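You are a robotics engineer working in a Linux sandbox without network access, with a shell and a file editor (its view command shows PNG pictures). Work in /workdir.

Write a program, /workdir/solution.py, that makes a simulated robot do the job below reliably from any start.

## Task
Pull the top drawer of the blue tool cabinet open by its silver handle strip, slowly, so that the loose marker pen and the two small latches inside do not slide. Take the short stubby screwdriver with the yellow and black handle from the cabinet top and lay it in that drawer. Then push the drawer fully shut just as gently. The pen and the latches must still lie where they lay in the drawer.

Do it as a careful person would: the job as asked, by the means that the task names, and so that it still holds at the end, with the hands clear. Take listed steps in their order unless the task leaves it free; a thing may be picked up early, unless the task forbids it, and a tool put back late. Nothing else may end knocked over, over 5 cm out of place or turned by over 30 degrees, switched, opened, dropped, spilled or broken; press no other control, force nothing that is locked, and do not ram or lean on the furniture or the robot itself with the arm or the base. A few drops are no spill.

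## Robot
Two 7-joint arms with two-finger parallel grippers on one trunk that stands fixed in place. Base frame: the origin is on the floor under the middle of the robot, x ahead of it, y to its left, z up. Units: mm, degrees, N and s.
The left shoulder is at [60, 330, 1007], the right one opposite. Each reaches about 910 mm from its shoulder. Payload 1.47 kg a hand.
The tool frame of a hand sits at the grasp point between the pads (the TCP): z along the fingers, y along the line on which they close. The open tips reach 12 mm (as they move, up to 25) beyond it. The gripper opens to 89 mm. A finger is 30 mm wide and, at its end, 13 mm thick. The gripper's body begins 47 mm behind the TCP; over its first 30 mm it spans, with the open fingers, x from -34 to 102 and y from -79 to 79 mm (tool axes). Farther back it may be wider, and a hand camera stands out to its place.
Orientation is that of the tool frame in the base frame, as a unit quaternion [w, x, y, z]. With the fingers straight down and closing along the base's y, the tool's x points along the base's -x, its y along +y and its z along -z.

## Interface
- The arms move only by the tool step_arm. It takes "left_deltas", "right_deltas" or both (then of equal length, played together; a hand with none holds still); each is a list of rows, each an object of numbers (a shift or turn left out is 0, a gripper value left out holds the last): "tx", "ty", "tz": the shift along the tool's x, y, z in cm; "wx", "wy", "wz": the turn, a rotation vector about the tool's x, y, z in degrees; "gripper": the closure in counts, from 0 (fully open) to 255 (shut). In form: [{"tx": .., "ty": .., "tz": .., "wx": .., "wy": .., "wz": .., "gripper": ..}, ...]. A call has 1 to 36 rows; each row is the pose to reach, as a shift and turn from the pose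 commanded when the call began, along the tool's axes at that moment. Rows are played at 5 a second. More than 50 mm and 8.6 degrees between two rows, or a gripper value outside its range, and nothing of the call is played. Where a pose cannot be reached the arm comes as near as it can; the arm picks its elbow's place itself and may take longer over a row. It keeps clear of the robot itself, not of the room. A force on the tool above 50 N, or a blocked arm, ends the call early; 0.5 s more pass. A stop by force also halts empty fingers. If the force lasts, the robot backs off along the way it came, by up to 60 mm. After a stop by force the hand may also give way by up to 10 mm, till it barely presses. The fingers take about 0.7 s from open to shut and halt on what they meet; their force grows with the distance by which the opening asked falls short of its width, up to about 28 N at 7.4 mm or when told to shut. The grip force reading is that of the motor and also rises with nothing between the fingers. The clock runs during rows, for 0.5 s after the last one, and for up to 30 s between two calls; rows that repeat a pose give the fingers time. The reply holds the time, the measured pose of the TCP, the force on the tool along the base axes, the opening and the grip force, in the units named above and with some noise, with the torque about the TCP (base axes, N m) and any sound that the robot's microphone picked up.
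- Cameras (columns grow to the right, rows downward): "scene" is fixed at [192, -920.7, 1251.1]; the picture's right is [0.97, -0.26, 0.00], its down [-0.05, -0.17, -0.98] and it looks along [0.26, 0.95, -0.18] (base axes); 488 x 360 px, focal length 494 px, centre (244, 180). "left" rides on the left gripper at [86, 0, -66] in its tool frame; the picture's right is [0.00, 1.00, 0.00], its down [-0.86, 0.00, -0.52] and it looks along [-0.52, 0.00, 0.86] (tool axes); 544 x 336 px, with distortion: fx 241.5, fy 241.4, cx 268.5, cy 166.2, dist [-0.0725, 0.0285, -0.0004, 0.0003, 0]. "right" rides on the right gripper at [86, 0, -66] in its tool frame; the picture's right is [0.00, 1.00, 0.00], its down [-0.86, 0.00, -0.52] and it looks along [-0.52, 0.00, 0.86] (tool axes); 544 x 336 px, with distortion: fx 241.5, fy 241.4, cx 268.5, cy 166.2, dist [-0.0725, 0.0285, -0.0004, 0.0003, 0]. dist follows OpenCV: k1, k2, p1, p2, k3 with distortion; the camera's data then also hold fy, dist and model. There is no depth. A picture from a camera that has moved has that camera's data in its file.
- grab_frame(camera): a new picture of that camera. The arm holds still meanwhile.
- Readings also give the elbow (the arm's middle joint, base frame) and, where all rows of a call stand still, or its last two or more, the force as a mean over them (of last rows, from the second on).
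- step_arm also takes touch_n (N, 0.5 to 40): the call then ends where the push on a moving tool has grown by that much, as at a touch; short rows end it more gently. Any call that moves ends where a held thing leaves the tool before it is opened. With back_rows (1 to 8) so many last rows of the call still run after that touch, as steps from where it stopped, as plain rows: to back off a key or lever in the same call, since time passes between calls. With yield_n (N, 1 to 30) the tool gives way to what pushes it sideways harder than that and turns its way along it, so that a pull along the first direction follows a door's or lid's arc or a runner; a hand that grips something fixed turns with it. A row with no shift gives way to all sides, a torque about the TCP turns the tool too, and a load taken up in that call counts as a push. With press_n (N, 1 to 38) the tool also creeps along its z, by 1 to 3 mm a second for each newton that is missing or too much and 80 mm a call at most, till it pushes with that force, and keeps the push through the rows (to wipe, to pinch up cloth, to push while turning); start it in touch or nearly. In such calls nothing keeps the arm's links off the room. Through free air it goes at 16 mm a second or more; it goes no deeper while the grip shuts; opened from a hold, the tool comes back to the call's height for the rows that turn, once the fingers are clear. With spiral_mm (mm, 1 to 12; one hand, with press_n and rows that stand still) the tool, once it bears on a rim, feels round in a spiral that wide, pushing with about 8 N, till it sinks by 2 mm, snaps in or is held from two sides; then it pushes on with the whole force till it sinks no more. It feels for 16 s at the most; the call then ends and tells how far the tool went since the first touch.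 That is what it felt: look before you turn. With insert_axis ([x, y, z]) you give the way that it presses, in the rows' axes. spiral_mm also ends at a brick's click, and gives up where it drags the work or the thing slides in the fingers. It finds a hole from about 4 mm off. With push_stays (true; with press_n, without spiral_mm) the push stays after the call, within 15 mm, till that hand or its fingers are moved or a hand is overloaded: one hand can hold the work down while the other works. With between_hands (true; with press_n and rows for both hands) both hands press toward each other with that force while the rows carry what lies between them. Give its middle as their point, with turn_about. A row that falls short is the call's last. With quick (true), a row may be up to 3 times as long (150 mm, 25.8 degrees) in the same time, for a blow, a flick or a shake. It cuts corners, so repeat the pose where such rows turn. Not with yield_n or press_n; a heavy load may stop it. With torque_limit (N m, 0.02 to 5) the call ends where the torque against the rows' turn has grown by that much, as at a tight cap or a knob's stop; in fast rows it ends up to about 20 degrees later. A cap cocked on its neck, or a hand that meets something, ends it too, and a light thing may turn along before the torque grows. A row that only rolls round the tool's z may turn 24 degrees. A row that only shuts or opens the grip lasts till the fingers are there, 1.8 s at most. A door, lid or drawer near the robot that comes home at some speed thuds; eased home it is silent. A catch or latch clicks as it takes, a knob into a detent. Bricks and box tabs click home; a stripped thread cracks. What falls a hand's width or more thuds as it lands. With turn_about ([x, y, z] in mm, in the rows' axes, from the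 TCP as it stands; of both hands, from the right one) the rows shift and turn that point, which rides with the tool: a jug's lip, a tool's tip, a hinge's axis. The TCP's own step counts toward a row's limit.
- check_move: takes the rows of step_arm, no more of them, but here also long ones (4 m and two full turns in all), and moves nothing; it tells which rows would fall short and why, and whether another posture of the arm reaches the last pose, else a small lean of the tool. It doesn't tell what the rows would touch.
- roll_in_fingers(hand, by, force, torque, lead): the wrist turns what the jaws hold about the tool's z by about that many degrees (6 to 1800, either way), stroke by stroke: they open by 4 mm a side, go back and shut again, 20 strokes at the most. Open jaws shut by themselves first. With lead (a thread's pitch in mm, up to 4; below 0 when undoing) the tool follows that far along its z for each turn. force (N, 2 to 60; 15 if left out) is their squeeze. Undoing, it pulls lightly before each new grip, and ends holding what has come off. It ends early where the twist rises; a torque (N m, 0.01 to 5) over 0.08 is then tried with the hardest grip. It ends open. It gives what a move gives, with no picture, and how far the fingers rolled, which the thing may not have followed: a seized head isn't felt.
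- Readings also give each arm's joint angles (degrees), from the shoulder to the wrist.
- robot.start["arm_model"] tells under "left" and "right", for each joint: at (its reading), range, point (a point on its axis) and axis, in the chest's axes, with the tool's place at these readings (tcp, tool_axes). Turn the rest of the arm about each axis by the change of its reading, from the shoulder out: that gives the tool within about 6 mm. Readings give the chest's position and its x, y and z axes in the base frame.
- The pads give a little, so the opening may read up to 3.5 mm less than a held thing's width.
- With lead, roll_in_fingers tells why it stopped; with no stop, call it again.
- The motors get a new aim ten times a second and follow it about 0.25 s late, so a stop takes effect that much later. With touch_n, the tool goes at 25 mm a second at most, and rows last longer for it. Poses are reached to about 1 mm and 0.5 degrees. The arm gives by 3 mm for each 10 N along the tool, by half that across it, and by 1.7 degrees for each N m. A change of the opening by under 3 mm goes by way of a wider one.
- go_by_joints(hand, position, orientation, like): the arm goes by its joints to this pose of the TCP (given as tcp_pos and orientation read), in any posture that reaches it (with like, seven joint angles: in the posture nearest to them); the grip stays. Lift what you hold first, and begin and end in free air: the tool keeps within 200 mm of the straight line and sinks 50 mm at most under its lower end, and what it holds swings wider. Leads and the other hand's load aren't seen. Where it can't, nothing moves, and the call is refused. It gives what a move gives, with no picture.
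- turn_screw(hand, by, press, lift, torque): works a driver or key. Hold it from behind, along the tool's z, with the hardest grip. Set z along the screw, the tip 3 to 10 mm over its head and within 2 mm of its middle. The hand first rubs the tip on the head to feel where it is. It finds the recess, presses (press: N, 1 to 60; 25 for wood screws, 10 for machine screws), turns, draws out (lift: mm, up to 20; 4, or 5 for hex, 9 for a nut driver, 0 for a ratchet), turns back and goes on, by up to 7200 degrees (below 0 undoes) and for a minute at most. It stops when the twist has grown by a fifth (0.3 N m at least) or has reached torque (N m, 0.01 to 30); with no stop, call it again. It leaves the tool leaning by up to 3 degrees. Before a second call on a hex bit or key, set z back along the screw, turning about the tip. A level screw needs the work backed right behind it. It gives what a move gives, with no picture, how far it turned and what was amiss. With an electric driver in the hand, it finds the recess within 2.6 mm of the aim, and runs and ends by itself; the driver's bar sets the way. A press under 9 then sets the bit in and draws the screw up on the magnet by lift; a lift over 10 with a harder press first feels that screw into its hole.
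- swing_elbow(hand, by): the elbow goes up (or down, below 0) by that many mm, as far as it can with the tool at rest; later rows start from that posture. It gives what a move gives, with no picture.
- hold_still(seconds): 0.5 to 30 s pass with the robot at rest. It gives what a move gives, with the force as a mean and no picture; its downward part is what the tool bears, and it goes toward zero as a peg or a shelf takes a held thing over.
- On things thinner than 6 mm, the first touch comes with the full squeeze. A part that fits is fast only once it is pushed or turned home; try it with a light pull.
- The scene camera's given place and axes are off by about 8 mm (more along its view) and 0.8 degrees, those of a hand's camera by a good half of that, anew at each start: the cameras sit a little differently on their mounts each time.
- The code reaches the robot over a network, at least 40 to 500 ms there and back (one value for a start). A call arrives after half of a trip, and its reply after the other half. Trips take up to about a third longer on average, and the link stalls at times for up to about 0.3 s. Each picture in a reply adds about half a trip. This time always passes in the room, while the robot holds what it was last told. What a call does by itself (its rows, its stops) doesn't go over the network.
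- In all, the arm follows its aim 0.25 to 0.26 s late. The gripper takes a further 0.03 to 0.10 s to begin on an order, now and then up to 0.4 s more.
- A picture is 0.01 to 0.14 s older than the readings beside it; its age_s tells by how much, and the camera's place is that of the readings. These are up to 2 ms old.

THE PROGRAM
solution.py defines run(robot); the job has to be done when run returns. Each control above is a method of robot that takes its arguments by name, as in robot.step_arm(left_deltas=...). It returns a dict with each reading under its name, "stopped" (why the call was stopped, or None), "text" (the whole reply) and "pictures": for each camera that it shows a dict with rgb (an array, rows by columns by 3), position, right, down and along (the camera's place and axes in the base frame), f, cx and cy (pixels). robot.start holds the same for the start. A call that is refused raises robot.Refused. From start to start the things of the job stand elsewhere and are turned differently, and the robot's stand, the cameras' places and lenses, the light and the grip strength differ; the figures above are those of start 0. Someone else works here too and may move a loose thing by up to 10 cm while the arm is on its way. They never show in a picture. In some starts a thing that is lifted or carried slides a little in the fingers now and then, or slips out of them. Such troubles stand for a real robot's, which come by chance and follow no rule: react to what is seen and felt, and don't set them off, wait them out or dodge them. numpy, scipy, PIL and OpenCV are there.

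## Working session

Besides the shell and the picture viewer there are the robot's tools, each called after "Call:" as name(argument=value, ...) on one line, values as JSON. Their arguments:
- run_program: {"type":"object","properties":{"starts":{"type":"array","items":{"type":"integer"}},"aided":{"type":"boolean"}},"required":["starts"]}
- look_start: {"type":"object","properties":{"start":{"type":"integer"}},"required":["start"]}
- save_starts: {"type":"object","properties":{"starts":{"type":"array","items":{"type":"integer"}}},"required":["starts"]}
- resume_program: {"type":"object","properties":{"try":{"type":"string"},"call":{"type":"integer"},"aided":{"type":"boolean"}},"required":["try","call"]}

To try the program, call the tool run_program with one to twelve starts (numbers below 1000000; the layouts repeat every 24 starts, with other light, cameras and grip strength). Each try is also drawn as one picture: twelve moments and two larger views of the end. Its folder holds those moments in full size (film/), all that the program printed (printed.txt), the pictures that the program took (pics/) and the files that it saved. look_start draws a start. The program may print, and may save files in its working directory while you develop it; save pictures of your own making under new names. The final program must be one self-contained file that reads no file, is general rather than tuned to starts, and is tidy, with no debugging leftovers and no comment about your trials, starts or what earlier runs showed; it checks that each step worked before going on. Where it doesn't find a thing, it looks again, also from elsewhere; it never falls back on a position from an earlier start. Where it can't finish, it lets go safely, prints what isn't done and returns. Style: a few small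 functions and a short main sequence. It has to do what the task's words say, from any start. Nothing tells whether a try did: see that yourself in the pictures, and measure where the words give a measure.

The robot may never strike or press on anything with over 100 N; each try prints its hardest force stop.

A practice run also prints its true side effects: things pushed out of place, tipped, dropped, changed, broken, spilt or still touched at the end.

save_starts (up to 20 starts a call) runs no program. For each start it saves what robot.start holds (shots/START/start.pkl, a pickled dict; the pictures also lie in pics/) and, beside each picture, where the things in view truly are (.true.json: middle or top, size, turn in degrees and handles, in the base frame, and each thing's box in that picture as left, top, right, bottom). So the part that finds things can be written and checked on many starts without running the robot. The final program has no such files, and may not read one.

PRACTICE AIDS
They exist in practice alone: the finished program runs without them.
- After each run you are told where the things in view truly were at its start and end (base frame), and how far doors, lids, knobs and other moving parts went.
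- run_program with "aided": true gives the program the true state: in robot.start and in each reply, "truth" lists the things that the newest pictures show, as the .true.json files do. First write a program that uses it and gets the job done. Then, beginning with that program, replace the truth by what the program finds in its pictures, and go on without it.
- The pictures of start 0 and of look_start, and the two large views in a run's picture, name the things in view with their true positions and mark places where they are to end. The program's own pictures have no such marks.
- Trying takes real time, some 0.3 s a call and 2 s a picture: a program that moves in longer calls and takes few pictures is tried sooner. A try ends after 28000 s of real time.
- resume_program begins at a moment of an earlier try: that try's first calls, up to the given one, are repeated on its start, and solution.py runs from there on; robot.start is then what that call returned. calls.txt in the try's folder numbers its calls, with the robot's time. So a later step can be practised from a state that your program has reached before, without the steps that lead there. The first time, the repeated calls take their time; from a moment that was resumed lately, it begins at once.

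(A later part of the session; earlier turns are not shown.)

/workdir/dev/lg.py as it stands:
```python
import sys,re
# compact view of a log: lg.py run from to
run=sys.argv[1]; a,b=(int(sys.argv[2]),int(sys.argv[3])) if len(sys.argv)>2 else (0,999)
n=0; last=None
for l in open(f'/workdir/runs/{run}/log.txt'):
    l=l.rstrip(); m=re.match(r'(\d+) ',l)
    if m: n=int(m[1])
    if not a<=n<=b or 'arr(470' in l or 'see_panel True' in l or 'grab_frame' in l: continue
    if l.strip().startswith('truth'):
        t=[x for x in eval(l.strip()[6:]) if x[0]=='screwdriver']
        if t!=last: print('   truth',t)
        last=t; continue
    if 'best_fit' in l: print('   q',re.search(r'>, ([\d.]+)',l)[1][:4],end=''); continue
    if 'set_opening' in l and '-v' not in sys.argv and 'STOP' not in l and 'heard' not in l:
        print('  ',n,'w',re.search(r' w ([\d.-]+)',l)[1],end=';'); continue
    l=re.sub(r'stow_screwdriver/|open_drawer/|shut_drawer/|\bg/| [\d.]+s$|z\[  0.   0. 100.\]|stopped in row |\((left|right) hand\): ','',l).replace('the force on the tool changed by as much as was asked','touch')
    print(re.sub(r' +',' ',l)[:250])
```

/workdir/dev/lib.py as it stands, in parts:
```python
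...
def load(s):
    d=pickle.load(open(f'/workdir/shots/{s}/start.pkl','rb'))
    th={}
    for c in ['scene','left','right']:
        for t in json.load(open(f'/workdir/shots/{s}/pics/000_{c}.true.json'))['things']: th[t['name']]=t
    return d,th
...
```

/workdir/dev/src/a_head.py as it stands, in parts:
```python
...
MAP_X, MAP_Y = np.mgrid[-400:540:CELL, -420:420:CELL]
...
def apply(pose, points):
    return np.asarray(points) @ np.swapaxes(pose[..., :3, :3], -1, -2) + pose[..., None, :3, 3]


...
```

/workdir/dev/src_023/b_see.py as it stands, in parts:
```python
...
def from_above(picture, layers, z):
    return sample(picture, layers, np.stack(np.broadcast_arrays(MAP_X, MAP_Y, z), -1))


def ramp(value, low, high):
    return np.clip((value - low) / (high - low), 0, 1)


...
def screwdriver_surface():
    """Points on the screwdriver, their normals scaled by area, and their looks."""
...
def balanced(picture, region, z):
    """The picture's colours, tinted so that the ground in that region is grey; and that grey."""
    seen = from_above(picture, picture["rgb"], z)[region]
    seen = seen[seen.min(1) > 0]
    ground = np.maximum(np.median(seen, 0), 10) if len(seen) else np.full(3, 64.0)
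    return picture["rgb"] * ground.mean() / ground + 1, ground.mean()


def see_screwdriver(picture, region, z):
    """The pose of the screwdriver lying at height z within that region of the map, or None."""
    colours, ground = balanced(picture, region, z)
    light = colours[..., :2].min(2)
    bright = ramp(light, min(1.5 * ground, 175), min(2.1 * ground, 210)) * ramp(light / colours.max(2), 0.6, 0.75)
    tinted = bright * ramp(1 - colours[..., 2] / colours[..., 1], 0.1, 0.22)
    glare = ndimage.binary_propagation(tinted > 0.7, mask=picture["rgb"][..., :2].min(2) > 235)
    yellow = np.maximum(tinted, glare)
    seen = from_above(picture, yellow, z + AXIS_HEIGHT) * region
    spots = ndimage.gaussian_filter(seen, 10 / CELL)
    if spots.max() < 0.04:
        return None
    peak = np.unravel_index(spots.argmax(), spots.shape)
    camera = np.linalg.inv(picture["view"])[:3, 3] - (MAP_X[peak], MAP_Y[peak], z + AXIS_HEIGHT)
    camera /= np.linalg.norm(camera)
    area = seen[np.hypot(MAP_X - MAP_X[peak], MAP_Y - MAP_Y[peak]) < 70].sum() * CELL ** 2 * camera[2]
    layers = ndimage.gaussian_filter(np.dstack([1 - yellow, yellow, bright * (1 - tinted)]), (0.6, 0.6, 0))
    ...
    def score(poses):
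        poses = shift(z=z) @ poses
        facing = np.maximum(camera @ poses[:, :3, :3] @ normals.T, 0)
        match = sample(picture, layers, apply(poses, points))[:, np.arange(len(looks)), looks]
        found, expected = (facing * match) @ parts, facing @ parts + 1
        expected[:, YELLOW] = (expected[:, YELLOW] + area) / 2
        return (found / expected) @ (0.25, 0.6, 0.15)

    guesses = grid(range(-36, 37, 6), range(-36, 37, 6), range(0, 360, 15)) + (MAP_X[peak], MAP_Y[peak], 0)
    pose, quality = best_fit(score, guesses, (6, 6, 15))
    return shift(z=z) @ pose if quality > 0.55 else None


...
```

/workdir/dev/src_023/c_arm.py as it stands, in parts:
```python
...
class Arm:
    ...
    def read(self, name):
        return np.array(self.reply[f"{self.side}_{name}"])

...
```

```bash
cd /workdir; python3 dev/lg.py 024_start70 0 200 | tail -50; echo ------; python3 dev/lg.py 024_start60 0 200 | tail -32; cat dev/spy.py; ls dev
```

```text
13 t51.4 slide_drawer/line l [377.4, -88.5, 916.0] F [3.1, 0.7, -0.3] w 23.9 G 27.6 q [58, 10, 8, 150, -148, 74, 78]
14 t58.5 slide_drawer/line l [306.9, -88.4, 916.3] F [4.2, -2.0, 0.1] w 23.9 G 27.2 q [64, 7, 15, 155, -135, 78, 76]
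15 t65.7 slide_drawer/line l [236.9, -88.2, 916.1] F [3.7, 1.6, 0.9] w 23.9 G 27.6 q [70, 7, 23, 156, -121, 83, 74]
   16 w 30.0;   17 w 51.7;18 t72.5 leave_strip/travel/line l [199.4, -87.9, 915.9] F [0.8, 0.3, 0.6] w 51.7 G 0.1 q [74, 8, 27, 156, -114, 86, 72]
19 t75.1 rise/travel/line l [199.5, -88.2, 1119.9] F [0.5, -0.4, -0.1] w 51.7 G 0.0 q [74, -32, 19, 152, -103, 56, 39]
   20 w 89.0; > frame [515.8 -9.4] -0.26
 > open_drawer 240.10251977020152
21 t79.1 look_in_drawer/look_at/swing l [284.4, -8.6, 1125.6] F [0.0, -0.3, 0.1] w 89.0 G 0.1 q [66, -27, 8, 127, -38, 71, 84]
 > see_screwdriver None
23 t82.4 look_at/alone/park/swing l [280.0, 420.5, 1266.8] F [-0.1, 0.6, -0.3] w 89.0 G 0.1 q [-21, -31, -1, 93, 0, 118, -2]
24 t84.5 bring_screwdriver/look_on_top/look_at/swing r [620.7, -8.8, 1255.4] F [0.4, 0.2, -0.7] w 88.9 G 0.1 q [36, 18, 2, 59, -22, 74, 38]
   q 0.84 > see_screwdriver <[136.6 21.4 960. ] x[ -2. -100. 0.] >
26 t87.2 bring_screwdriver/look_on_top/look_at/swing r [618.5, -7.6, 1129.6] F [0.0, 0.4, 0.1] w 88.9 G 0.1 q [29, 10, 1, 90, 0, 49, 0]
   q 0.84 > see_screwdriver <[132.8 20.9 960. ] x[ -2. -100. 0.] >
 > plan_transfer (left, [ 16.9 37.3 0.4 42.7 19. 94. -71.7], <[132.8 25.3 990.8] x[ -2. -94. 34.] z[ -1. -34. -94.]>, 68, <[-107.2 36.3 882.8] x[ 23. -91. 34.] z[ 8. -33. -94.]>)
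28 t94.8 bring_screwdriver/alone/park/swing r [279.8, -419.5, 1267.3] F [-0.3, -0.2, -0.3] w 88.9 G 0.0 q [-22, -31, 0, 93, 0, 118, -2]
29 t97.1 bring_screwdriver/pick/swing l [649.4, 62.0, 1120.4] F [0.5, -0.4, 0.4] w 89.0 G 0.1 q [16, 38, 3, 42, 17, 94, -71]
30 t98.9 pick/travel/line l [651.0, 36.8, 1047.2] F [0.9, -0.1, 0.2] w 89.0 G 0.0 q [20, 33, 0, 62, 19, 79, -74]
   q 0.80 > see_screwdriver <[134. 9.3 960. ] x[ -3. -100. 0.] >
 > displacement <[ 1.2 -11.6 0. ] x[100. 0. 0.] >
   32 w 67.6;33 t103.1 pick/travel/line l [649.5, 19.3, 1032.1] F [-0.4, 0.4, -0.8] w 67.6 G 0.2 q [21, 34, 0, 62, 19, 77, -73]
34 t107.2 pick/line l [649.9, 3.1, 991.2] F [0.7, -0.1, 0.2] w 67.6 G 0.1 q [22, 36, 1, 67, 19, 71, -73]
   q 0.71 > see_screwdriver <[134.8 9.4 960. ] x[ -7. -100. 0.] >
 > displacement <[0.8 0.1 0. ] x[100. 0. 0.] >
   36 w 35.5; > pick True
37 t113.8 bring_screwdriver/lay/line l [650.0, 3.1, 1040.4] F [0.0, 0.9, -0.9] w 35.5 G 26.7 q [22, 37, 1, 57, 18, 79, -71]
38 t116.0 bring_screwdriver/lay/line l [586.5, 25.7, 1040.0] F [0.3, -0.2, -0.1] w 35.5 G 26.8 q [25, 16, -1, 90, 18, 63, -58]
39 t119.0 bring_screwdriver/lay/line l [471.1, 27.6, 1039.1] F [-0.1, -0.5, -0.9] w 35.5 G 26.5 q [28, -5, 2, 115, 17, 56, -53]
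 INJECT at [ -44.9 36.8 1039.1]
40 t120.5 bring_screwdriver/lay/set_opening l [471.2, 27.6, 1039.1] F [-0.6, 0.1, -0.4] w 45.5 G 0.0 q [28, -5, 2, 115, 17, 56, -53] heard: thud
   41 w 0.0;42 t124.1 lay/lay/line l [471.2, 27.6, 1039.1] F [0.5, 0.0, -1.0] w 0.0 G 22.7 q [28, -5, 2, 115, 17, 56, -53]
43 t125.9 rise/travel/line l [469.7, 28.2, 1121.9] F [0.2, 1.2, -0.5] w 0.0 G 22.7 q [28, -6, 2, 103, 16, 69, -50]
   44 w 88.3;45 t132.0 bring_screwdriver/look_in_drawer/look_at/swing l [283.9, -7.9, 1125.0] F [-0.7, 0.0, 0.9] w 88.3 G 0.0 q [64, -27, 10, 127, -37, 70, 83]
   truth [('screwdriver', [622.0, -134.0, 869.0], -174.0)]
 > see_screwdriver None
47 t135.3 bring_screwdriver/look_on_top/look_at/swing l [614.3, 29.6, 1128.5] F [0.6, 0.7, 0.0] w 88.3 G 0.1 q [28, 7, 1, 94, 0, 48, 0]
 > see_screwdriver None
49 t138.2 look_at/alone/park/swing l [280.0, 419.8, 1267.0] F [0.4, -0.8, 0.5] w 88.3 G 0.1 q [-22, -31, 0, 93, 0, 118, -2]
50 t141.2 bring_screwdriver/look_on_top/look_at/swing r [620.8, -11.0, 1256.8] F [0.9, 0.1, -0.1] w 88.9 G 0.0 q [33, 18, 6, 60, -24, 74, 39]
   q 0.65 > see_screwdriver <[ 73.4 -361.1 960. ] x[-98. -19. 0.] >
52 t145.1 bring_screwdriver/look_on_top/look_at/swing r [548.6, -367.2, 1129.5] F [0.1, -0.6, 0.0] w 88.9 G 0.0 q [-3, -21, -1, 123, -1, 46, 1]
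 > see_screwdriver None
54 t148.0 look_at/alone/park/swing r [279.9, -418.7, 1267.3] F [-0.8, -0.7, 0.4] w 88.9 G 0.2 q [-22, -31, 0, 93, 0, 118, -2]
55 t150.0 bring_screwdriver/look_on_top/look_at/swing l [647.6, 169.1, 1258.6] F [0.5, 0.6, 0.6] w 88.3 G 0.0 q [17, 10, 2, 68, -10, 73, 19]
   q 0.45 > see_screwdriver None
57 t152.9 look_at/alone/park/swing l [279.6, 421.0, 1267.7] F [-0.7, 0.6, 0.3] w 88.3 G 0.1 q [-22, -31, 0, 93, 0, 117, -2]
58 t154.8 bring_screwdriver/look_on_top/look_at/swing r [646.6, -188.1, 1258.2] F [0.4, 1.4, -1.4] w 88.9 G 0.0 q [14, 8, 3, 70, -10, 72, 18]
   q 0.44 > see_screwdriver None
REFUSED bring_screwdriver/look_in_drawer/look_at/swing go_by_joints it found no way there; nothing moved
60 t158.2 run/let_go/park/swing r [280.3, -418.9, 1267.5] F [-0.1, 0.2, 0.6] w 88.9 G 0.0 q [-21, -31, 0, 93, 0, 118, -2]
------
55 t164.8 bring_screwdriver/lay/line r [584.9, 71.4, 1040.1] F [0.0, -0.3, -0.8] w 42.0 G 27.6 q [87, 23, -51, 98, -15, 37, 54]
56 t168.2 bring_screwdriver/lay/line r [441.1, 72.6, 1040.4] F [0.7, -0.3, -1.4] w 40.3 G 24.2 q [112, -1, -55, 116, -45, 51, 83]
57 t170.1 bring_screwdriver/lay/line r [440.6, 71.1, 1017.7] F [0.0, -0.3, -1.6] w 40.3 G 24.1 q [111, 1, -55, 118, -46, 47, 85]
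 INJECT at [ -75. 21.1 1017.7]
   58 w 50.4;   59 w 0.0;60 t175.4 lay/lay/line r [440.6, 71.2, 1017.9] F [-1.0, -0.1, -0.3] w 0.0 G 20.4 q [111, 1, -55, 118, -46, 47, 85]
61 t177.4 rise/travel/line r [439.2, 68.5, 1119.5] F [0.0, 0.8, -0.1] w 0.0 G 20.1 q [118, -6, -57, 107, -46, 63, 78]
   62 w 88.9;63 t181.9 bring_screwdriver/look_in_drawer/look_at/swing r [284.1, 49.4, 1125.8] F [-0.1, 0.0, -0.3] w 88.9 G 0.0 q [68, -19, 9, 120, -39, 72, 87]
   truth [('screwdriver', [515.0, -10.0, 862.0], -48.0)]
   q 0.77 > see_screwdriver <[-14.2 -39.6 852. ] x[ 63. -77. 0.] >
 > plan_regrip None
 > same_contents True
65 t194.7 grip_strip/swing r [202.5, 90.0, 1119.5] F [-0.1, -0.2, -0.5] w 88.9 G 0.1 q [76, -31, 16, 152, -104, 57, 39]
66 t198.2 grip_strip/travel/line r [201.8, 90.1, 916.5] F [-0.2, 0.0, 0.0] w 88.9 G 0.0 q [74, 7, 26, 156, -115, 85, 73]
   67 w 0.1;68 t202.9 grip_strip/line r [213.1, 89.9, 916.4] F [-0.6, 0.7, -0.3] w 0.1 G 22.6 q [73, 7, 25, 156, -117, 84, 73] STOP 9 touch; the
69 t204.7 grip_strip/travel/line r [206.7, 89.4, 916.3] F [-0.3, -0.3, 0.2] w 0.1 G 22.7 q [74, 7, 26, 156, -115, 85, 73]
   70 w 52.3;71 t209.5 grip_strip/line r [238.2, 89.6, 916.5] F [0.2, 0.0, -0.5] w 52.3 G 0.0 q [70, 7, 22, 156, -122, 83, 74]
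   72 w 29.1;   73 w 23.9; > grip_strip -273.38991227880047
74 t221.0 slide_drawer/line r [305.6, 90.0, 916.2] F [-4.4, 1.0, -1.4] w 23.9 G 27.2 q [62, 7, 16, 155, -137, 78, 76]
75 t228.7 slide_drawer/line r [382.0, 90.1, 915.9] F [-3.5, 0.8, -0.4] w 23.9 G 27.8 q [55, 11, 9, 150, -151, 73, 79]
76 t235.9 slide_drawer/line r [453.8, 90.3, 916.2] F [-5.3, 0.8, 1.5] w 23.9 G 27.0 q [49, 15, 4, 142, -161, 69, 82]
77 t241.7 slide_drawer/line r [476.3, 90.4, 916.1] F [7.5, 7.6, -0.3] w 23.9 G 27.9 q [48, 17, 3, 139, -163, 67, 82]
78 t243.6 run/line r [477.2, 90.3, 916.1] F [3.5, 4.6, 0.6] w 24.1 G 27.2 q [48, 17, 3, 138, -163, 67, 82]
79 t245.5 run/line r [477.6, 90.2, 916.0] F [-0.3, 3.0, 2.6] w 24.1 G 27.7 q [48, 17, 3, 138, -164, 67, 82] heard: click
80 t247.3 run/line r [477.8, 90.1, 915.9] F [-1.3, 3.1, 2.0] w 24.1 G 27.4 q [48, 18, 3, 138, -164, 67, 82]
81 t249.1 run/line r [478.5, 90.3, 916.1] F [-3.7, 1.7, 1.9] w 24.1 G 27.5 q [47, 18, 3, 138, -164, 67, 82]
82 t251.0 run/line r [478.6, 90.3, 916.1] F [-6.6, -0.4, 2.3] w 23.5 G 27.5 q [47, 18, 3, 138, -164, 67, 83]
83 t252.9 run/line r [478.8, 90.3, 916.1] F [-7.5, 0.6, 2.2] w 24.0 G 27.2 q [47, 18, 3, 138, -165, 67, 83]
84 t254.7 run/line r [479.0, 90.3, 916.1] F [-12.4, -0.5, 3.9] w 24.0 G 27.4 q [47, 18, 3, 138, -165, 67, 83]
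85 t257.0 run/line r [479.0, 90.4, 916.1] F [-8.1, 0.3, 3.0] w 24.0 G 27.4 q [47, 18, 3, 138, -165, 67, 83]
   86 w 29.8;   87 w 51.5;88 t263.8 leave_strip/travel/line r [448.3, 87.1, 916.9] F [-0.1, 0.0, 0.0] w 51.5 G 0.0 q [49, 15, 5, 143, -160, 69, 81]
89 t266.5 rise/travel/line r [448.6, 89.8, 1121.5] F [0.7, 0.5, 0.2] w 51.5 G 0.0 q [46, -12, 5, 133, -152, 35, 68]
   90 w 88.8;91 t272.5 run/let_go/park/swing r [280.0, -419.8, 1266.5] F [-0.2, -0.4, -0.4] w 88.8 G 0.1 q [-22, -31, 0, 93, 0, 118, -2]


# ======================= development only
import inspect, time as _time, pickle as _pickle
np.set_printoptions(precision=1, suppress=True, linewidth=200)
_log = open('log.txt', 'w')
def note(*a):
    print(*a, file=_log, flush=True)
class Spy:
    def __init__(s, robot):
        s.robot, s.start, s.Refused, s.n = robot, robot.start, robot.Refused, 0
        s.truth(robot.start)
    def truth(s, r):
        t = [(t['name'][-11:], t.get('centre', t.get('top')), t.get('now', t.get('yaw'))) for t in r.get('truth', [])
             if t['name'] in ('latch', 'marker pen', 'top tool cabinet drawer', 'stubby screwdriver')]
        if t: note('      truth', t)
    def __getattr__(s, name):
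        f = getattr(s.robot, name)
        def call(**k):
            who = '/'.join(fr.function for fr in inspect.stack(0)[1:5][::-1] if fr.function not in ('play',))
            try:
                r = f(**k)
            except s.Refused as e:
                note('REFUSED', who, name, e); raise
            s.n += 1
            side = k.get('hand') or k.get('camera') or ('left' if 'left_deltas' in k else 'right')
            if name in ('grab_frame', 'check_move'):
                note(s.n, who, name, list(r.keys()) if s.n < 30 else ''); s.truth(r); return r
            extra = [l for l in r['text'].split('\n') if not l.startswith(('left_', 'right_', 'time', 'chest', 'truth', 'left joints allow', 'right joints allow', 'stopped in'))]
            note(s.n, f"t{r['time']}", who, side[0], r[side + '_tcp_pos'], 'F', r[side + '_ft_force'], 'w', r[side + '_gripper_width'], 'G', r[side + '_grip_force'],
                 'q', np.round(r[side + '_joint angles']).astype(int).tolist(), 'STOP ' + r['stopped'][:90] if r['stopped'] else '', ' '.join(extra)[:300])
            return r
        return call
def _show(v):
    if isinstance(v, np.ndarray) and v.shape == (4, 4): return f'<{v[:3,3]} x{v[:3,0].round(2)*100} z{v[:3,2].round(2)*100}>'
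    if isinstance(v, np.ndarray) and v.size > 30: return f'arr{v.shape}'
    if isinstance(v, (tuple, list)): return '(' + ', '.join(map(_show, v)) + ')'
    if isinstance(v, Arm): return v.side
    if isinstance(v, dict): return 'dict'
    return str(v)
_calls = []
def _trace(name, keep=False):
    f = globals()[name]
    def g(*a, **k):
        t = _time.process_time(); r = f(*a, **k)
        note('   >', name, _show(r), f'{_time.process_time()-t:.1f}s')
        if keep:
            _calls.append((name, [x for x in a if not isinstance(x, Arm) and not (isinstance(x, list) and x and isinstance(x[0], Arm))], None if name.startswith('plan') else r))
            import gzip
            with gzip.open(f'call_{len(_calls):02d}_{name}.pkl.gz', 'wb', 1) as fh: _pickle.dump(_calls[-1], fh)
        return r
    globals()[name] = g
for _n in TRACED: _trace(_n, _n.startswith('see_') and _n not in ('see_cabinet', 'see_panel'))
_set_frame = set_frame
def set_frame(arms, frame):
    note('   > frame', frame[:2, 3], round(heading_of(frame[:3, 0]), 2)); _set_frame(arms, frame)
_run = run
def run(robot):
    _run(Spy(robot))
arm.py
base.py
build.py
chk.py
diag.py
e1.py
e2.py
e3.py
inject.py
inject2.py
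lastpics.py
lg.py
lib.py
m1.py
m2.py
m3.py
m4.py
m5.py
m6.py
m7.py
m8.py
maps.py
mont.py
p1.py
pairs.py
ref.py
slides.py
slides2.py
slips.py
solution_023.py
spy.py
src
src_014
src_017
src_023
t1.py
t2.py
t3.py
t4.py
t5.py
t6.py
t7.py
t8.py
x1.py
```

```bash
cd /workdir; python3 dev/lg.py 024_start64 21 45; ls runs/024_start64 | head -80
```

```text
21 t75.3 look_in_drawer/look_at/swing l [284.3, -44.1, 1125.2] F [-1.3, -0.3, -0.8] w 88.8 G 0.0 q [65, -20, 11, 121, -38, 71, 86]
   truth [('screwdriver', [597.0, -93.0, 976.0], 27.0)]
 > see_screwdriver None
23 t78.1 look_at/alone/park/swing l [279.5, 420.4, 1267.2] F [-0.6, 0.8, -0.8] w 88.8 G 0.0 q [-21, -31, -1, 93, 0, 118, -2]
24 t80.7 bring_screwdriver/look_on_top/look_at/swing r [620.5, -46.8, 1256.4] F [1.0, -0.3, -0.1] w 89.0 G 0.1 q [30, 12, 5, 67, -22, 71, 36]
   q 0.81 > see_screwdriver <[ 63.1 -53.9 960. ] x[90. 44. 0.] >
26 t83.8 bring_screwdriver/look_on_top/look_at/swing r [542.8, -115.3, 1129.3] F [-0.4, -0.8, 0.0] w 89.0 G 0.0 q [23, -13, 1, 116, 0, 46, 0]
   q 0.77 > see_screwdriver <[ 60.3 -56.1 960. ] x[88. 48. 0.] >
 > plan_transfer (right, [23.9 20.7 0. 64.8 -0. 94.5 -4.4], <[ 60.3 -56.1 987.1] x[88. 48. 0.] z[ 0. -0. -100.]>, 58, <[-105.6 64. 879.1] x[52. 85. 0.] z[ 0. -0. -100.]>)
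28 t91.6 bring_screwdriver/pick/swing r [576.0, -102.4, 1120.1] F [0.3, 0.0, 0.2] w 89.0 G 0.1 q [23, 21, 1, 65, 0, 94, -4]
29 t93.2 pick/travel/line r [574.9, -102.4, 1047.2] F [-0.2, 0.6, -0.6] w 89.0 G 0.1 q [23, 17, 1, 82, 0, 81, -4]
   q 0.59 > see_screwdriver <[ 63.4 -52.6 960. ] x[-90. -43. 0.] >
 > displacement None
   31 w 89.0; > pick False
32 t96.5 rise/travel/line r [574.4, -102.5, 1119.0] F [0.4, 0.3, 0.9] w 89.0 G 0.1 q [23, 20, 2, 65, -1, 94, -4]
33 t98.2 bring_screwdriver/look_on_top/look_at/swing r [539.9, -118.1, 1129.3] F [0.3, -1.0, -0.8] w 89.0 G 0.1 q [22, -14, 2, 117, 1, 46, 0]
   q 0.78 > see_screwdriver <[ 59.2 -54.9 960. ] x[89. 45. 0.] >
 > plan_transfer (right, [24.1 20.5 0. 65. -0. 94.4 -2.4], <[ 59.2 -54.9 987.1] x[89. 45. 0.] z[ 0. -0. -100.]>, 58, <[-129.6 64. 879.1] x[75. 67. 0.] z[ 0. -0. -100.]>)
35 t104.4 bring_screwdriver/pick/swing r [575.1, -100.5, 1119.8] F [0.6, 0.1, -0.6] w 89.0 G 0.1 q [22, 21, 2, 64, -1, 95, -2]
36 t106.1 pick/travel/line r [576.5, -102.2, 1048.5] F [-0.1, -0.6, 0.2] w 89.0 G 0.0 q [22, 17, 2, 82, -1, 81, -2]
   q 0.61 > see_screwdriver <[ 63.9 -53.1 960. ] x[-90. -43. 0.] >
 > displacement None
   38 w 89.0; > pick False
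39 t109.4 rise/travel/line r [576.0, -101.0, 1117.9] F [0.2, -0.2, -0.2] w 89.0 G 0.0 q [22, 20, 2, 66, -1, 94, -2]
40 t111.2 bring_screwdriver/look_on_top/look_at/swing r [538.7, -116.9, 1129.3] F [-0.1, 0.3, 0.5] w 89.0 G 0.0 q [21, -14, 2, 117, 1, 46, 0]
   q 0.69 > see_screwdriver <[ 60.9 -54.6 960. ] x[89. 45. 0.] >
 > plan_transfer (right, [24. 21. 0. 64.4 -0. 94.6 -2.4], <[ 60.9 -54.6 987.1] x[89. 45. 0.] z[ 0. -0. -100.]>, 68, <[-129.6 80. 879.1] x[75. 67. 0.] z[ 0. -0. -100.]>)
42 t118.6 bring_screwdriver/pick/swing r [575.6, -100.2, 1119.8] F [-0.5, -0.3, -0.3] w 89.0 G 0.0 q [22, 21, 3, 65, -1, 94, -2]
43 t120.2 pick/travel/line r [577.1, -100.0, 1047.5] F [0.3, -0.9, -0.3] w 89.0 G 0.0 q [22, 18, 3, 81, -1, 81, -2]
   q 0.59 > see_screwdriver <[ 64.3 -52.5 960. ] x[-90. -43. 0.] >
 > displacement None
   45 w 89.0; > pick False
call_01_see_screwdriver.pkl.gz
call_02_see_screwdriver.pkl.gz
call_03_see_screwdriver.pkl.gz
call_04_see_tools.pkl.gz
call_05_see_contents.pkl.gz
call_06_see_screwdriver.pkl.gz
call_07_see_screwdriver.pkl.gz
call_08_see_tools.pkl.gz
call_09_see_contents.pkl.gz
call_10_see_screwdriver.pkl.gz
call_11_see_screwdriver.pkl.gz
call_12_see_tools.pkl.gz
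call_13_see_contents.pkl.gz
call_14_see_screwdriver.pkl.gz
call_15_see_screwdriver.pkl.gz
call_16_see_tools.pkl.gz
call_17_see_contents.pkl.gz
call_18_see_screwdriver.pkl.gz
call_19_see_screwdriver.pkl.gz
call_20_see_tools.pkl.gz
call_21_see_contents.pkl.gz
call_22_see_screwdriver.pkl.gz
call_23_see_screwdriver.pkl.gz
call_24_see_tools.pkl.gz
call_25_see_contents.pkl.gz
call_26_see_screwdriver.pkl.gz
call_27_see_screwdriver.pkl.gz
call_28_see_tools.pkl.gz
call_29_see_contents.pkl.gz
call_30_see_screwdriver.pkl.gz
call_31_see_screwdriver.pkl.gz
call_32_see_tools.pkl.gz
call_33_see_contents.pkl.gz
call_34_see_screwdriver.pkl.gz
call_35_see_screwdriver.pkl.gz
call_36_see_tools.pkl.gz
call_37_see_contents.pkl.gz
call_38_see_screwdriver.pkl.gz
call_39_see_screwdriver.pkl.gz
call_40_see_tools.pkl.gz
call_41_see_contents.pkl.gz
call_42_see_screwdriver.pkl.gz
calls.txt
film
film.png
log.txt
pics
printed.txt
solution.py
```

```bash
cd /workdir; cat > /tmp/qd.py <<'E'
import glob,re
import numpy as np
rows=[]
for f in sorted(glob.glob('runs/0[12][0-9]*/log.txt')):
    L=open(f).read().split('\n')
    k=0
    for i,l in enumerate(L):
        if '> displacement' in l:
            m=re.search(r'best_fit .*, ([0-9.]+)\)',L[i-2])
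            rows.append((f.split('/')[1],i,float(m.group(1)) if m else -1,'None' in l, l.strip()[:60]))
rows=[r for r in rows if r[0]>='017']
print(len(rows))
q=np.array([r[2] for r in rows if not r[3]])
print(np.percentile(q,[0,2,5,10,25,50,75,100]))
for r in sorted([r for r in rows if not r[3]],key=lambda r:r[2])[:15]: print(r)
print('none')
for r in rows:
    if r[3]: print(r)
E
python3 /tmp/qd.py; ls runs | sed 's/_.*//' | uniq -c | tail -12
```

```text
127
[0.57936317 0.64509805 0.69781387 0.71317808 0.7858396  0.82667716
 0.86641719 0.93491314]
('024_start65', 98, 0.5793631722333352, False, '> displacement <[1.2 0.4 0. ] x[100.   0.   0.] z[  0.   0. ')
('024_start60', 98, 0.6421589223369738, False, '> displacement <[ 0.2 -2.1  0. ] x[100.   0.   0.] z[  0.   ')
('017_start57', 62, 0.6432263902214179, False, '> displacement <[ 0.3 -4.1  0. ] x[100.   0.   0.] z[  0.   ')
('019_start57', 62, 0.6517339484733684, False, '> displacement <[ 0.7 -4.8  0. ] x[100.   0.   0.] z[  0.   ')
('018_start36', 98, 0.6883306363549864, False, '> displacement <[ 0.7 -0.4  0. ] x[100.   0.   0.] z[  0.   ')
('024_start67', 98, 0.6937487475881311, False, '> displacement <[2.2 1.2 0. ] x[100.   0.   0.] z[  0.   0. ')
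('024_start71', 89, 0.7011398731231853, False, '> displacement <[-4.9  4.   0. ] x[100.   0.   0.] z[  0.   ')
('019_start36', 63, 0.7044222903711691, False, '> displacement <[-0.2 -0.3  0. ] x[100.   0.   0.] z[  0.   ')
('024_start71', 97, 0.7099410696182191, False, '> displacement <[-0.3 -1.6  0. ] x[100.   0.   0.] z[  0.   ')
('024_start60', 63, 0.7102146820130141, False, '> displacement <[0.2 1.3 0. ] x[100.   0.   0.] z[  0.   0. ')
('024_start70', 63, 0.7120441041319576, False, '> displacement <[0.8 0.1 0. ] x[100.   0.   0.] z[  0.   0. ')
('017_start56', 55, 0.7126952261193469, False, '> displacement <[0.9 5.  0. ] x[100.   0.   0.] z[  0.   0. ')
('024_start65', 90, 0.7175237662883388, False, '> displacement <[3.2 0.9 0. ] x[100.   0.   0.] z[  0.   0. ')
('017_start56', 63, 0.7188311990673493, False, '> displacement <[ 1.6 -6.1  0. ] x[100.   0.   0.] z[  0.   ')
('017_start57', 54, 0.7218966618003793, False, '> displacement <[3.4 4.2 0. ] x[100.   0.   0.] z[  0.   0. ')
none
('018_start8', 89, 0.827304889239211, True, '> displacement None 0.7s')
('019_start8', 55, 0.7699793804118159, True, '> displacement None 0.5s')
('020_start2', 54, 0.8702727451550722, True, '> displacement None 0.5s')
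('024_start62', 54, 0.7541300679755432, True, '> displacement None 0.5s')
('024_start64', 54, 0.5922678145114341, True, '> displacement None 0.4s')
('024_start64', 72, 0.6127151395183636, True, '> displacement None 0.5s')
('024_start64', 90, 0.5941685821251363, True, '> displacement None 0.6s')
('024_start64', 108, 0.619844688285672, True, '> displacement None 0.5s')
('024_start64', 126, 0.573104040075969, True, '> displacement None 0.6s')
('024_start64', 144, 0.5943361406030024, True, '> displacement None 0.5s')
('024_start64', 162, 0.6356215650101679, True, '> displacement None 0.6s')
('024_start64', 180, 0.6146279769054567, True, '> displacement None 0.6s')
('024_start64', 198, 0.5877639686271778, True, '> displacement None 0.5s')
('024_start64', 216, 0.5776564692313629, True, '> displacement None 0.5s')
('024_start68', 89, 0.7033999372516373, True, '> displacement None 0.6s')
     12 013
     12 014
      6 015
      3 016
      6 017
      5 018
      6 019
      5 020
     12 021
     12 022
     12 023
     12 024
```

```bash
cd /workdir; cat > /tmp/ov.py <<'E'
import sys,gzip,pickle,glob
exec(open('/workdir/dev/src/a_head.py').read()+open('/workdir/dev/src/b_see.py').read())
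def project(picture,pts):
    l=apply(picture['view'],pts); x,y=l[...,0]/l[...,2],l[...,1]/l[...,2]
    k1,k2,p1,p2,k3=picture['dist']; r=x*x+y*y; g=1+r*(k1+r*(k2+r*k3))
    return picture['cx']+picture['f']*x*g, picture['cy']+picture['fy']*y*g
tiles=[]
for f in sys.argv[1:]:
    name,(picture,region,z),res=pickle.load(gzip.open(f))
    colours, ground = balanced(picture, region, z)
    light = colours[..., :2].min(2)
    bright = ramp(light, min(1.5 * ground, 175), min(2.1 * ground, 210)) * ramp(light / colours.max(2), 0.6, 0.75)
    tinted = bright * ramp(1 - colours[..., 2] / colours[..., 1], 0.1, 0.22)
    glare = ndimage.binary_propagation(tinted > 0.7, mask=picture["rgb"][..., :2].min(2) > 235)
    yellow = np.maximum(tinted, glare)
    lay=np.uint8(255*np.dstack([yellow,yellow,bright*(1-tinted)]))
    im=picture['rgb'].copy()
    S=2
    im=cv2.resize(im,None,fx=S,fy=S); lay=cv2.resize(lay,None,fx=S,fy=S)
    if res is not None:
        p,n,lk=screwdriver_surface(); P=apply(res,p); cam=np.linalg.inv(picture['view'])[:3,3]
        N=n@res[:3,:3].T; vis=((cam-P)*N).sum(1)>0
        c,r=project(picture,P)
        for a,b,k,v in zip(c,r,lk,vis):
            if v: cv2.circle(lay,(int(a*S),int(b*S)),1,[(255,0,0),(0,160,0),(0,255,255)][k],-1)
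        cc,rr=int(c.mean()*S),int(r.mean()*S)
    else: cc,rr=544,336
    cc=np.clip(cc,200,544*S-200); rr=np.clip(rr,200,336*S-200)
    tiles.append(np.vstack([im[rr-200:rr+200,cc-200:cc+200],lay[rr-200:rr+200,cc-200:cc+200]]))
    print(f,ground)
cv2.imwrite('/tmp/m.png',np.hstack(tiles)[...,::-1])
E
ls runs/024_start65/*screwdriver* runs/024_start68/*screwdriver*; python3 dev/lg.py 024_start68 40 60;  python3 dev/lg.py 024_start65 40 60
```

```text
runs/024_start65/call_01_see_screwdriver.pkl.gz
runs/024_start65/call_02_see_screwdriver.pkl.gz
runs/024_start65/call_03_see_screwdriver.pkl.gz
runs/024_start65/call_06_see_screwdriver.pkl.gz
runs/024_start65/call_07_see_screwdriver.pkl.gz
runs/024_start65/call_08_see_screwdriver.pkl.gz
runs/024_start65/call_10_see_screwdriver.pkl.gz
runs/024_start65/call_11_see_screwdriver.pkl.gz
runs/024_start65/call_12_see_screwdriver.pkl.gz
runs/024_start68/call_01_see_screwdriver.pkl.gz
runs/024_start68/call_02_see_screwdriver.pkl.gz
runs/024_start68/call_03_see_screwdriver.pkl.gz
runs/024_start68/call_06_see_screwdriver.pkl.gz
runs/024_start68/call_07_see_screwdriver.pkl.gz
runs/024_start68/call_08_see_screwdriver.pkl.gz
runs/024_start68/call_10_see_screwdriver.pkl.gz
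runs/024_start68/call_11_see_screwdriver.pkl.gz
runs/024_start68/call_13_see_screwdriver.pkl.gz
runs/024_start68/call_14_see_screwdriver.pkl.gz
runs/024_start68/call_15_see_screwdriver.pkl.gz
   40 w 0.0;41 t122.2 lay/lay/line r [418.5, -59.0, 967.7] F [0.0, 0.7, 0.3] w 0.0 G 22.5 q [32, -19, 2, 145, 31, 30, -53]
42 t124.4 rise/travel/line r [417.9, -59.9, 1120.1] F [0.7, -0.4, 0.4] w 0.0 G 22.5 q [27, -26, 3, 126, 21, 55, -41]
   43 w 88.6;44 t129.6 bring_screwdriver/look_in_drawer/look_at/swing r [282.4, -6.3, 1125.7] F [-0.5, 0.5, -0.2] w 88.6 G 0.1 q [62, -30, 11, 129, -36, 70, 82]
   truth [('screwdriver', [409.0, -159.0, 869.0], -131.0)]
   q 0.81 > see_screwdriver <[ -93.7 -138.6 852. ] x[-71. -71. 0.] >
 > plan_regrip (left, [ 40.2 -0.5 -2.3 97.4 18.7 71.6 -82.6], <[ -89.8 -130.3 886.7] x[-44. -83. 34.] z[ -3. -37. -93.]>, 82)
46 t138.5 alone/park/swing r [279.9, -420.6, 1266.8] F [0.5, -0.8, 0.5] w 88.6 G 0.0 q [-22, -31, 0, 93, 0, 118, -2]
47 t140.8 pick/swing l [432.6, -45.4, 1120.2] F [-0.4, -0.7, -0.3] w 88.6 G 0.0 q [33, 0, 4, 97, 19, 72, -83]
48 t143.3 pick/travel/line l [425.2, -115.8, 941.8] F [0.0, -0.4, 0.3] w 88.6 G 0.1 q [37, 12, 9, 111, 20, 44, -83]
   truth [('screwdriver', [359.0, -220.0, 869.0], -97.0)]
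   q 0.70 > see_screwdriver <[-150.9 -193.6 852. ] x[-13. -99. 0.] >
 > displacement None
   50 w 88.6; > pick False
51 t147.5 rise/travel/line l [427.4, -114.2, 1119.3] F [-1.0, 0.2, 0.6] w 88.6 G 0.2 q [36, 8, 10, 88, 16, 71, -75]
52 t151.6 look_in_drawer/look_at/swing l [282.9, -6.7, 1125.2] F [0.9, -0.6, -0.2] w 88.6 G 0.0 q [64, -27, 10, 127, -37, 70, 84]
   q 0.74 > see_screwdriver <[-150.1 -188.2 852. ] x[-15. -99. 0.] >
 > plan_regrip (right, [ 39.3 28.1 0.5 53.4 -11.8 127.6 141.7], <[-147.2 -187.5 887.3] x[-21. -84. 50.] z[-28. -43. -86.]>, 68)
54 t160.8 alone/park/swing l [279.5, 419.7, 1266.6] F [-1.3, -0.1, 0.5] w 88.6 G 0.1 q [-21, -31, -1, 93, 0, 118, -2]
55 t164.4 pick/swing r [443.4, -75.7, 1120.1] F [-0.6, 0.9, 0.0] w 88.6 G 0.0 q [40, 28, -1, 53, -11, 128, 141]
56 t167.0 pick/travel/line r [386.0, -168.1, 939.4] F [-0.4, -0.6, 0.4] w 88.6 G 0.1 q [37, 5, -2, 116, -12, 88, 144]
   q 0.82 > see_screwdriver <[-156.1 -188.8 852. ] x[-16. -99. 0.] >
 > displacement <[-6. -0.6 0. ] x[100. 0. 0.] >
   58 w 68.0;59 t170.8 pick/travel/line r [375.1, -175.9, 926.3] F [0.4, -0.1, -0.1] w 68.0 G 0.0 q [36, 3, -2, 120, -12, 86, 145]
60 t175.0 pick/line r [362.1, -194.3, 886.6] F [0.5, 0.2, 0.4] w 68.0 G 0.1 q [35, 2, -3, 128, -12, 79, 145]
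   40 w 46.1;   41 w 0.1;42 t130.0 lay/lay/line r [409.4, -33.5, 932.3] F [0.1, -0.2, 0.5] w 0.1 G 17.5 q [29, 0, 11, 123, 0, 57, -21]
43 t132.6 rise/travel/line r [409.1, -33.3, 1119.5] F [0.8, 0.6, 0.5] w 0.1 G 16.9 q [28, -3, 11, 95, 1, 88, -22]
   44 w 88.8;45 t137.4 bring_screwdriver/look_in_drawer/look_at/swing r [283.1, -50.2, 1125.5] F [0.2, 0.7, -0.4] w 88.8 G 0.0 q [61, -39, 10, 136, -34, 70, 78]
   truth [('screwdriver', [426.0, 46.0, 869.0], 66.0)]
   q 0.78 > see_screwdriver <[-100.5 78.8 852. ] x[49. 87. 0.] >
 > plan_regrip (left, [ 40.3 -1.6 -0. 93.6 -0. 88. 101.2], <[-100.5 78.8 879.1] x[49. 87. 0.] z[ 0. -0. -100.]>, 82)
47 t145.1 alone/park/swing r [279.3, -420.1, 1266.9] F [-0.3, -0.2, 0.1] w 88.8 G 0.0 q [-23, -31, 0, 93, 0, 118, -3]
48 t148.3 pick/swing l [414.6, 28.0, 1120.4] F [-0.9, 1.3, -0.1] w 88.3 G 0.0 q [26, -2, 14, 94, 0, 88, 101]
49 t150.8 pick/travel/line l [415.6, 30.4, 937.9] F [-0.2, 0.4, 0.1] w 88.3 G 0.1 q [26, 1, 14, 121, 0, 58, 101]
   q 0.71 > see_screwdriver <[-97.3 79.7 852. ] x[49. 87. 0.] >
 > displacement <[3.2 0.9 0. ] x[100. 0. 0.] >
   51 w 82.2;52 t155.0 pick/travel/line l [417.3, 29.7, 924.3] F [0.5, 0.2, 0.2] w 82.2 G 0.1 q [26, 2, 15, 122, -1, 56, 102]
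53 t159.3 pick/line l [418.4, 29.5, 879.4] F [-0.1, 0.4, 0.8] w 82.2 G 0.1 q [26, 6, 14, 125, -2, 49, 102]
   q 0.57 > see_screwdriver <[-96.1 80.1 852. ] x[49. 87. 0.] >
 > displacement <[1.2 0.4 0. ] x[100. 0. 0.] >
   55 w 35.9; > pick True
56 t165.2 lay/lay/line l [419.2, 29.7, 914.4] F [0.4, 0.0, -0.6] w 35.9 G 22.8 q [26, 3, 15, 122, -1, 54, 101]
57 t169.5 lay/set_down/line l [418.4, 29.1, 879.6] F [-0.2, -0.3, -0.2] w 35.9 G 22.4 q [26, 6, 14, 125, -2, 49, 102] STOP 18 touch; the
   58 w 41.9;   59 w 54.2;60 t175.5 set_down/travel/line l [419.5, 29.4, 919.7] F [0.1, 0.9, -0.1] w 54.2 G 0.1 q [26, 3, 15, 122, -1, 55, 101]
```

```bash
cd /workdir; python3 /tmp/ov.py runs/024_start64/call_03_see_screwdriver.pkl.gz runs/024_start64/call_06_see_screwdriver.pkl.gz runs/024_start65/call_11_see_screwdriver.pkl.gz runs/024_start60/call_07_see_screwdriver.pkl.gz
```

```text
runs/024_start64/call_03_see_screwdriver.pkl.gz 95.38053
runs/024_start64/call_06_see_screwdriver.pkl.gz 92.399254
runs/024_start65/call_11_see_screwdriver.pkl.gz 80.75326
runs/024_start60/call_07_see_screwdriver.pkl.gz 61.8986
```

View /tmp/m.png

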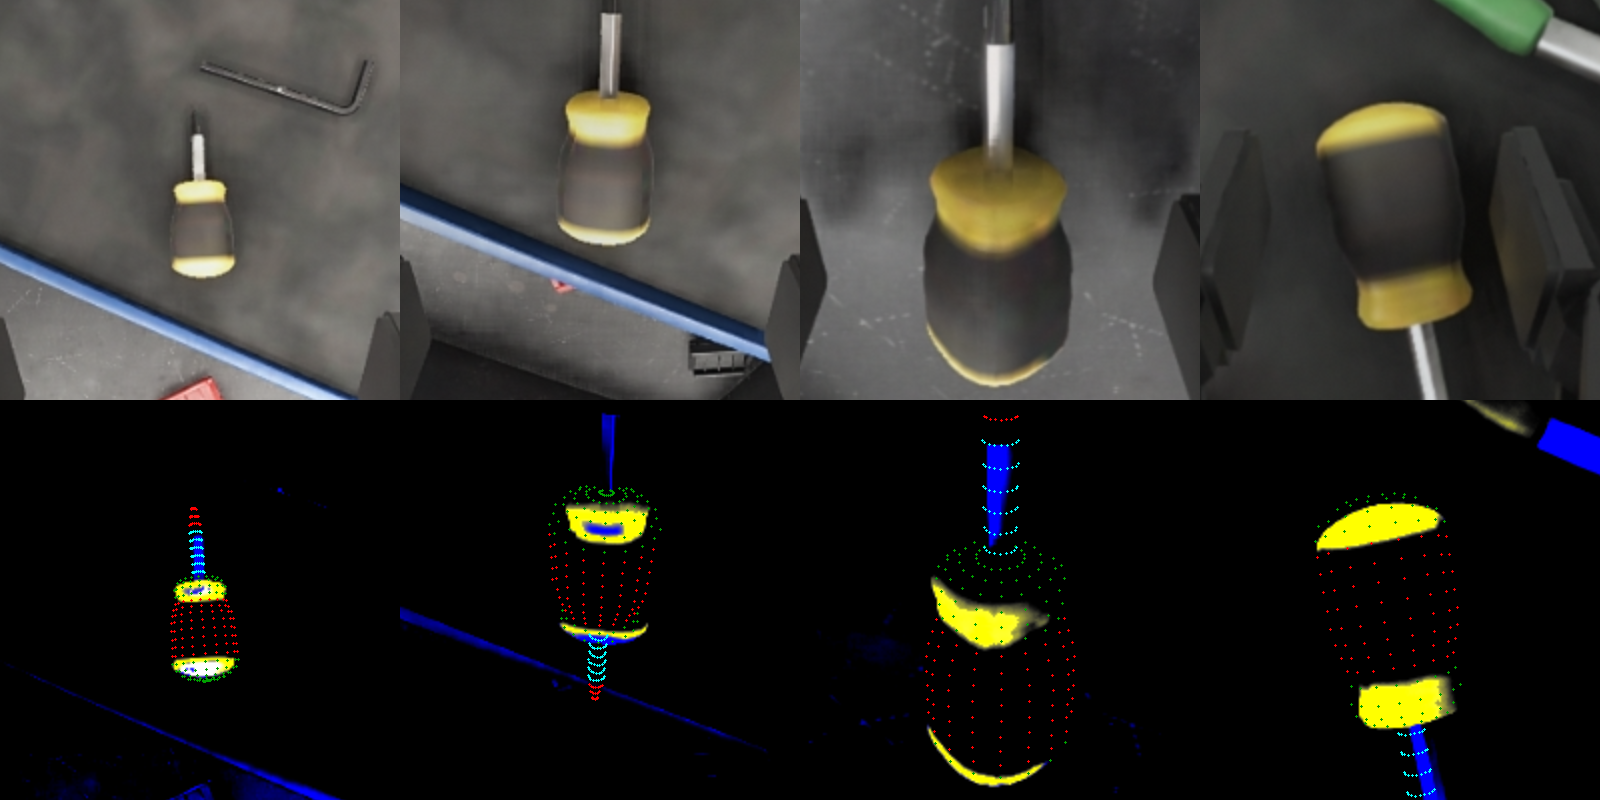

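```bash
cd /workdir; nproc; cat > dev/reg.py <<'E'
# regression of see_screwdriver on saved calls: old source against new source
import sys,gzip,pickle,glob,os
os.environ['OMP_NUM_THREADS']='1'
from multiprocessing import Pool
import numpy as np
def load(d):
    g={}
    exec(open(f'/workdir/dev/{d}/a_head.py').read()+open(f'/workdir/dev/{d}/b_see.py').read(),g)
    bf=g['best_fit']
    def wrap(*a):
        r=bf(*a); g['_last']=r; return r
    g['best_fit']=wrap
    g['cv2'].setNumThreads(1)
    return g
OLD,NEW=load('src_023'),load('src')
def one(f):
    name,args,res=pickle.load(gzip.open(f))
    if len(args)<3 or not isinstance(args[0],dict): return None
    out=[]
    for g in (OLD,NEW):
        g['_last']=(None,0)
        try: g['see_screwdriver'](*args[:3])
        except Exception as e: return None
        out.append(g['_last'])
    cam=np.linalg.inv(args[0]['view'])[:3,3]
    return f,out,cam[2]-args[2],args[2]
if __name__=='__main__':
    fs=sorted(f for f in glob.glob('/workdir/runs/0*/call_*_see_screwdriver.pkl.gz') if f.split('/')[3]>=sys.argv[1])
    with Pool(os.cpu_count()) as p: R=[r for r in p.map(one,fs,4) if r]
    pickle.dump(R,open('/tmp/reg.pkl','wb'))
    print(len(fs),len(R))
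    qo=np.array([r[1][0][1] for r in R]); qn=np.array([r[1][1][1] for r in R])
    pos=qo>0.55
    for n,m in (('pos',pos),('neg',~pos&((qo>0)|(qn>0)))):
        print(n,m.sum(),'old',np.percentile(qo[m],[0,2,10,50,90,100]).round(2),'new',np.percentile(qn[m],[0,2,10,50,90,100]).round(2))
    for f,((po,a),(pn,b)),h,z in R:
        if (a>0.55)!=(b>0.55): print('DIFF',f[14:],round(a,2),round(b,2),int(h),z)
        elif a>0.55:
            d=np.linalg.norm((po-pn)[:2,3]); t=np.degrees(np.arccos(np.clip(po[:3,0]@pn[:3,0],-1,1)))
            if d>2.5 or t>8 or b<0.66: print('MOVE',f[14:],round(a,2),round(b,2),int(h),z,round(d,1),round(t))
E
python3 - <<'E'
p='/workdir/dev/src/b_see.py'
s=open(p).read()
old=s[s.index('def see_screwdriver'):s.index('    seen = from_above(picture, yellow')]
new='''def see_screwdriver(picture, region, z, headings=range(0, 360, 15)):
    """The pose of the screwdriver lying at height z within that region of the map, or None."""
    colours, ground = balanced(picture, region, z)
    light = colours[..., :2].min(2)
    glow = light + 0.6 * np.maximum(light - colours[..., 2], 0)
    bright = ramp(glow, min(1.5 * ground, 175), min(2.1 * ground, 210)) * ramp(light / colours.max(2), 0.6, 0.75)
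    tinted = bright * ramp(1 - colours[..., 2] / colours[..., 1], 0.1, 0.22)
    glare = ndimage.binary_propagation(tinted > 0.7, mask=picture["rgb"][..., :2].min(2) > 235)
    yellow = np.maximum(tinted, glare)
'''
s=s.replace(old,new).replace("range(-36, 37, 6), range(0, 360, 15)) + (MAP_X","range(-36, 37, 6), headings) + (MAP_X")
open(p,'w').write(s)
E
time python3 dev/reg.py 010
```

```text
2
619 619
pos 512 old [0.57 0.62 0.73 0.84 0.89 0.94] new [0.61 0.67 0.75 0.84 0.9  0.94]
neg 4 old [0.45 0.45 0.45 0.46 0.49 0.5 ] new [0.45 0.45 0.45 0.46 0.52 0.55]
MOVE 012_start2/call_07_see_screwdriver.pkl.gz 0.75 0.76 126 960 3.7 5
MOVE 012_start2/call_15_see_screwdriver.pkl.gz 0.78 0.8 126 960 3.4 0
MOVE 012_start3/call_06_see_screwdriver.pkl.gz 0.6 0.61 188 960 6.0 6
MOVE 013_start13/call_10_see_screwdriver.pkl.gz 0.79 0.77 187 960 2.7 0
MOVE 013_start16/call_06_see_screwdriver.pkl.gz 0.65 0.69 156 960 4.2 173
MOVE 013_start18/call_13_see_screwdriver.pkl.gz 0.83 0.84 142 960 2.7 1
MOVE 013_start6/call_06_see_screwdriver.pkl.gz 0.73 0.73 188 960 2.6 2
MOVE 013_start7/call_15_see_screwdriver.pkl.gz 0.7 0.72 183 960 2.7 2
MOVE 017_start57/call_07_see_screwdriver.pkl.gz 0.64 0.69 111 960 7.0 12
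MOVE 018_start18/call_19_see_screwdriver.pkl.gz 0.74 0.76 131 960 5.0 7
MOVE 018_start36/call_21_see_screwdriver.pkl.gz 0.76 0.79 131 960 2.8 3
MOVE 018_start8/call_09_see_screwdriver.pkl.gz 0.58 0.64 270 960 3.1 5
MOVE 020_start1/call_19_see_screwdriver.pkl.gz 0.79 0.83 92 960 4.9 8
MOVE 020_start54/call_19_see_screwdriver.pkl.gz 0.79 0.84 128 960 4.9 7
MOVE 024_start64/call_06_see_screwdriver.pkl.gz 0.59 0.65 154 960.0 0.1 0
MOVE 024_start64/call_14_see_screwdriver.pkl.gz 0.59 0.65 154 960.0 0.8 1
MOVE 024_start64/call_22_see_screwdriver.pkl.gz 0.57 0.63 154 960.0 2.0 4
MOVE 024_start64/call_26_see_screwdriver.pkl.gz 0.59 0.65 153 960.0 1.8 4
MOVE 024_start64/call_38_see_screwdriver.pkl.gz 0.59 0.65 153 960.0 0.8 1
MOVE 024_start64/call_42_see_screwdriver.pkl.gz 0.58 0.64 154 960.0 0.5 1
MOVE 024_start68/call_06_see_screwdriver.pkl.gz 0.81 0.86 183 960.0 3.1 1
MOVE 024_start70/call_07_see_screwdriver.pkl.gz 0.71 0.71 122 960.0 2.7 5
MOVE 024_start70/call_10_see_screwdriver.pkl.gz 0.65 0.65 401 960 0.0 0
real	4m47.259s
user	8m12.226s
sys	1m9.356s
```

```bash
cd /workdir; python3 - <<'E'
import gzip,pickle,numpy as np
np.set_printoptions(linewidth=200)
for f in ('024_start64/call_06','024_start64/call_03','013_start16/call_06'):
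    n,a,r=pickle.load(gzip.open(f'runs/{f}_see_screwdriver.pkl.gz'))
    im=a[0]['rgb']; print(f,im.reshape(-1,3).max(0), np.median(im.reshape(-1,3),0))
    y,x=np.unravel_index(im[...,:2].min(2).argmax(),im.shape[:2]); print(y,x)
    print(im[y-10:y+11:2,x].T)
E
sed -i 's/light = colours\[..., :2\].min(2)/light = colours[..., :2].min(2); glow = light + 0.6 * np.maximum(light - colours[..., 2], 0)/; s/bright = ramp(light,/bright = ramp(glow,/' /tmp/ov.py;  python3 /tmp/ov.py runs/013_start16/call_06_see_screwdriver.pkl.gz runs/012_start3/call_06_see_screwdriver.pkl.gz runs/018_start8/call_09_see_screwdriver.pkl.gz runs/024_start70/call_10_see_screwdriver.pkl.gz
```

```text
024_start64/call_06 [248 254 255] [84. 82. 80.]
334 490
[[236 237 237 239 240 248]
 [239 239 239 241 242 248]
 [238 240 240 242 242 247]]
024_start64/call_03 [255 255 255] [97. 95. 91.]
258 497
[[122 112 113 128 205 255 252 253 255 255 255]
 [171 166 164 166 229 255 255 255 255 255 255]
 [239 236 234 223 255 255 255 255 252 250 249]]
013_start16/call_06 [255 255 255] [114. 110. 104.]
47 346
[[ 86  79  72  53 117 255 246 104  57  86  89]
 [ 81  75  68  50 113 255 240 100  54  82  83]
 [ 76  70  65  47 109 249 234  94  50  78  79]]
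runs/013_start16/call_06_see_screwdriver.pkl.gz 112.958336
runs/012_start3/call_06_see_screwdriver.pkl.gz 93.958984
runs/018_start8/call_09_see_screwdriver.pkl.gz 96.60384
runs/024_start70/call_10_see_screwdriver.pkl.gz 80.895836
```

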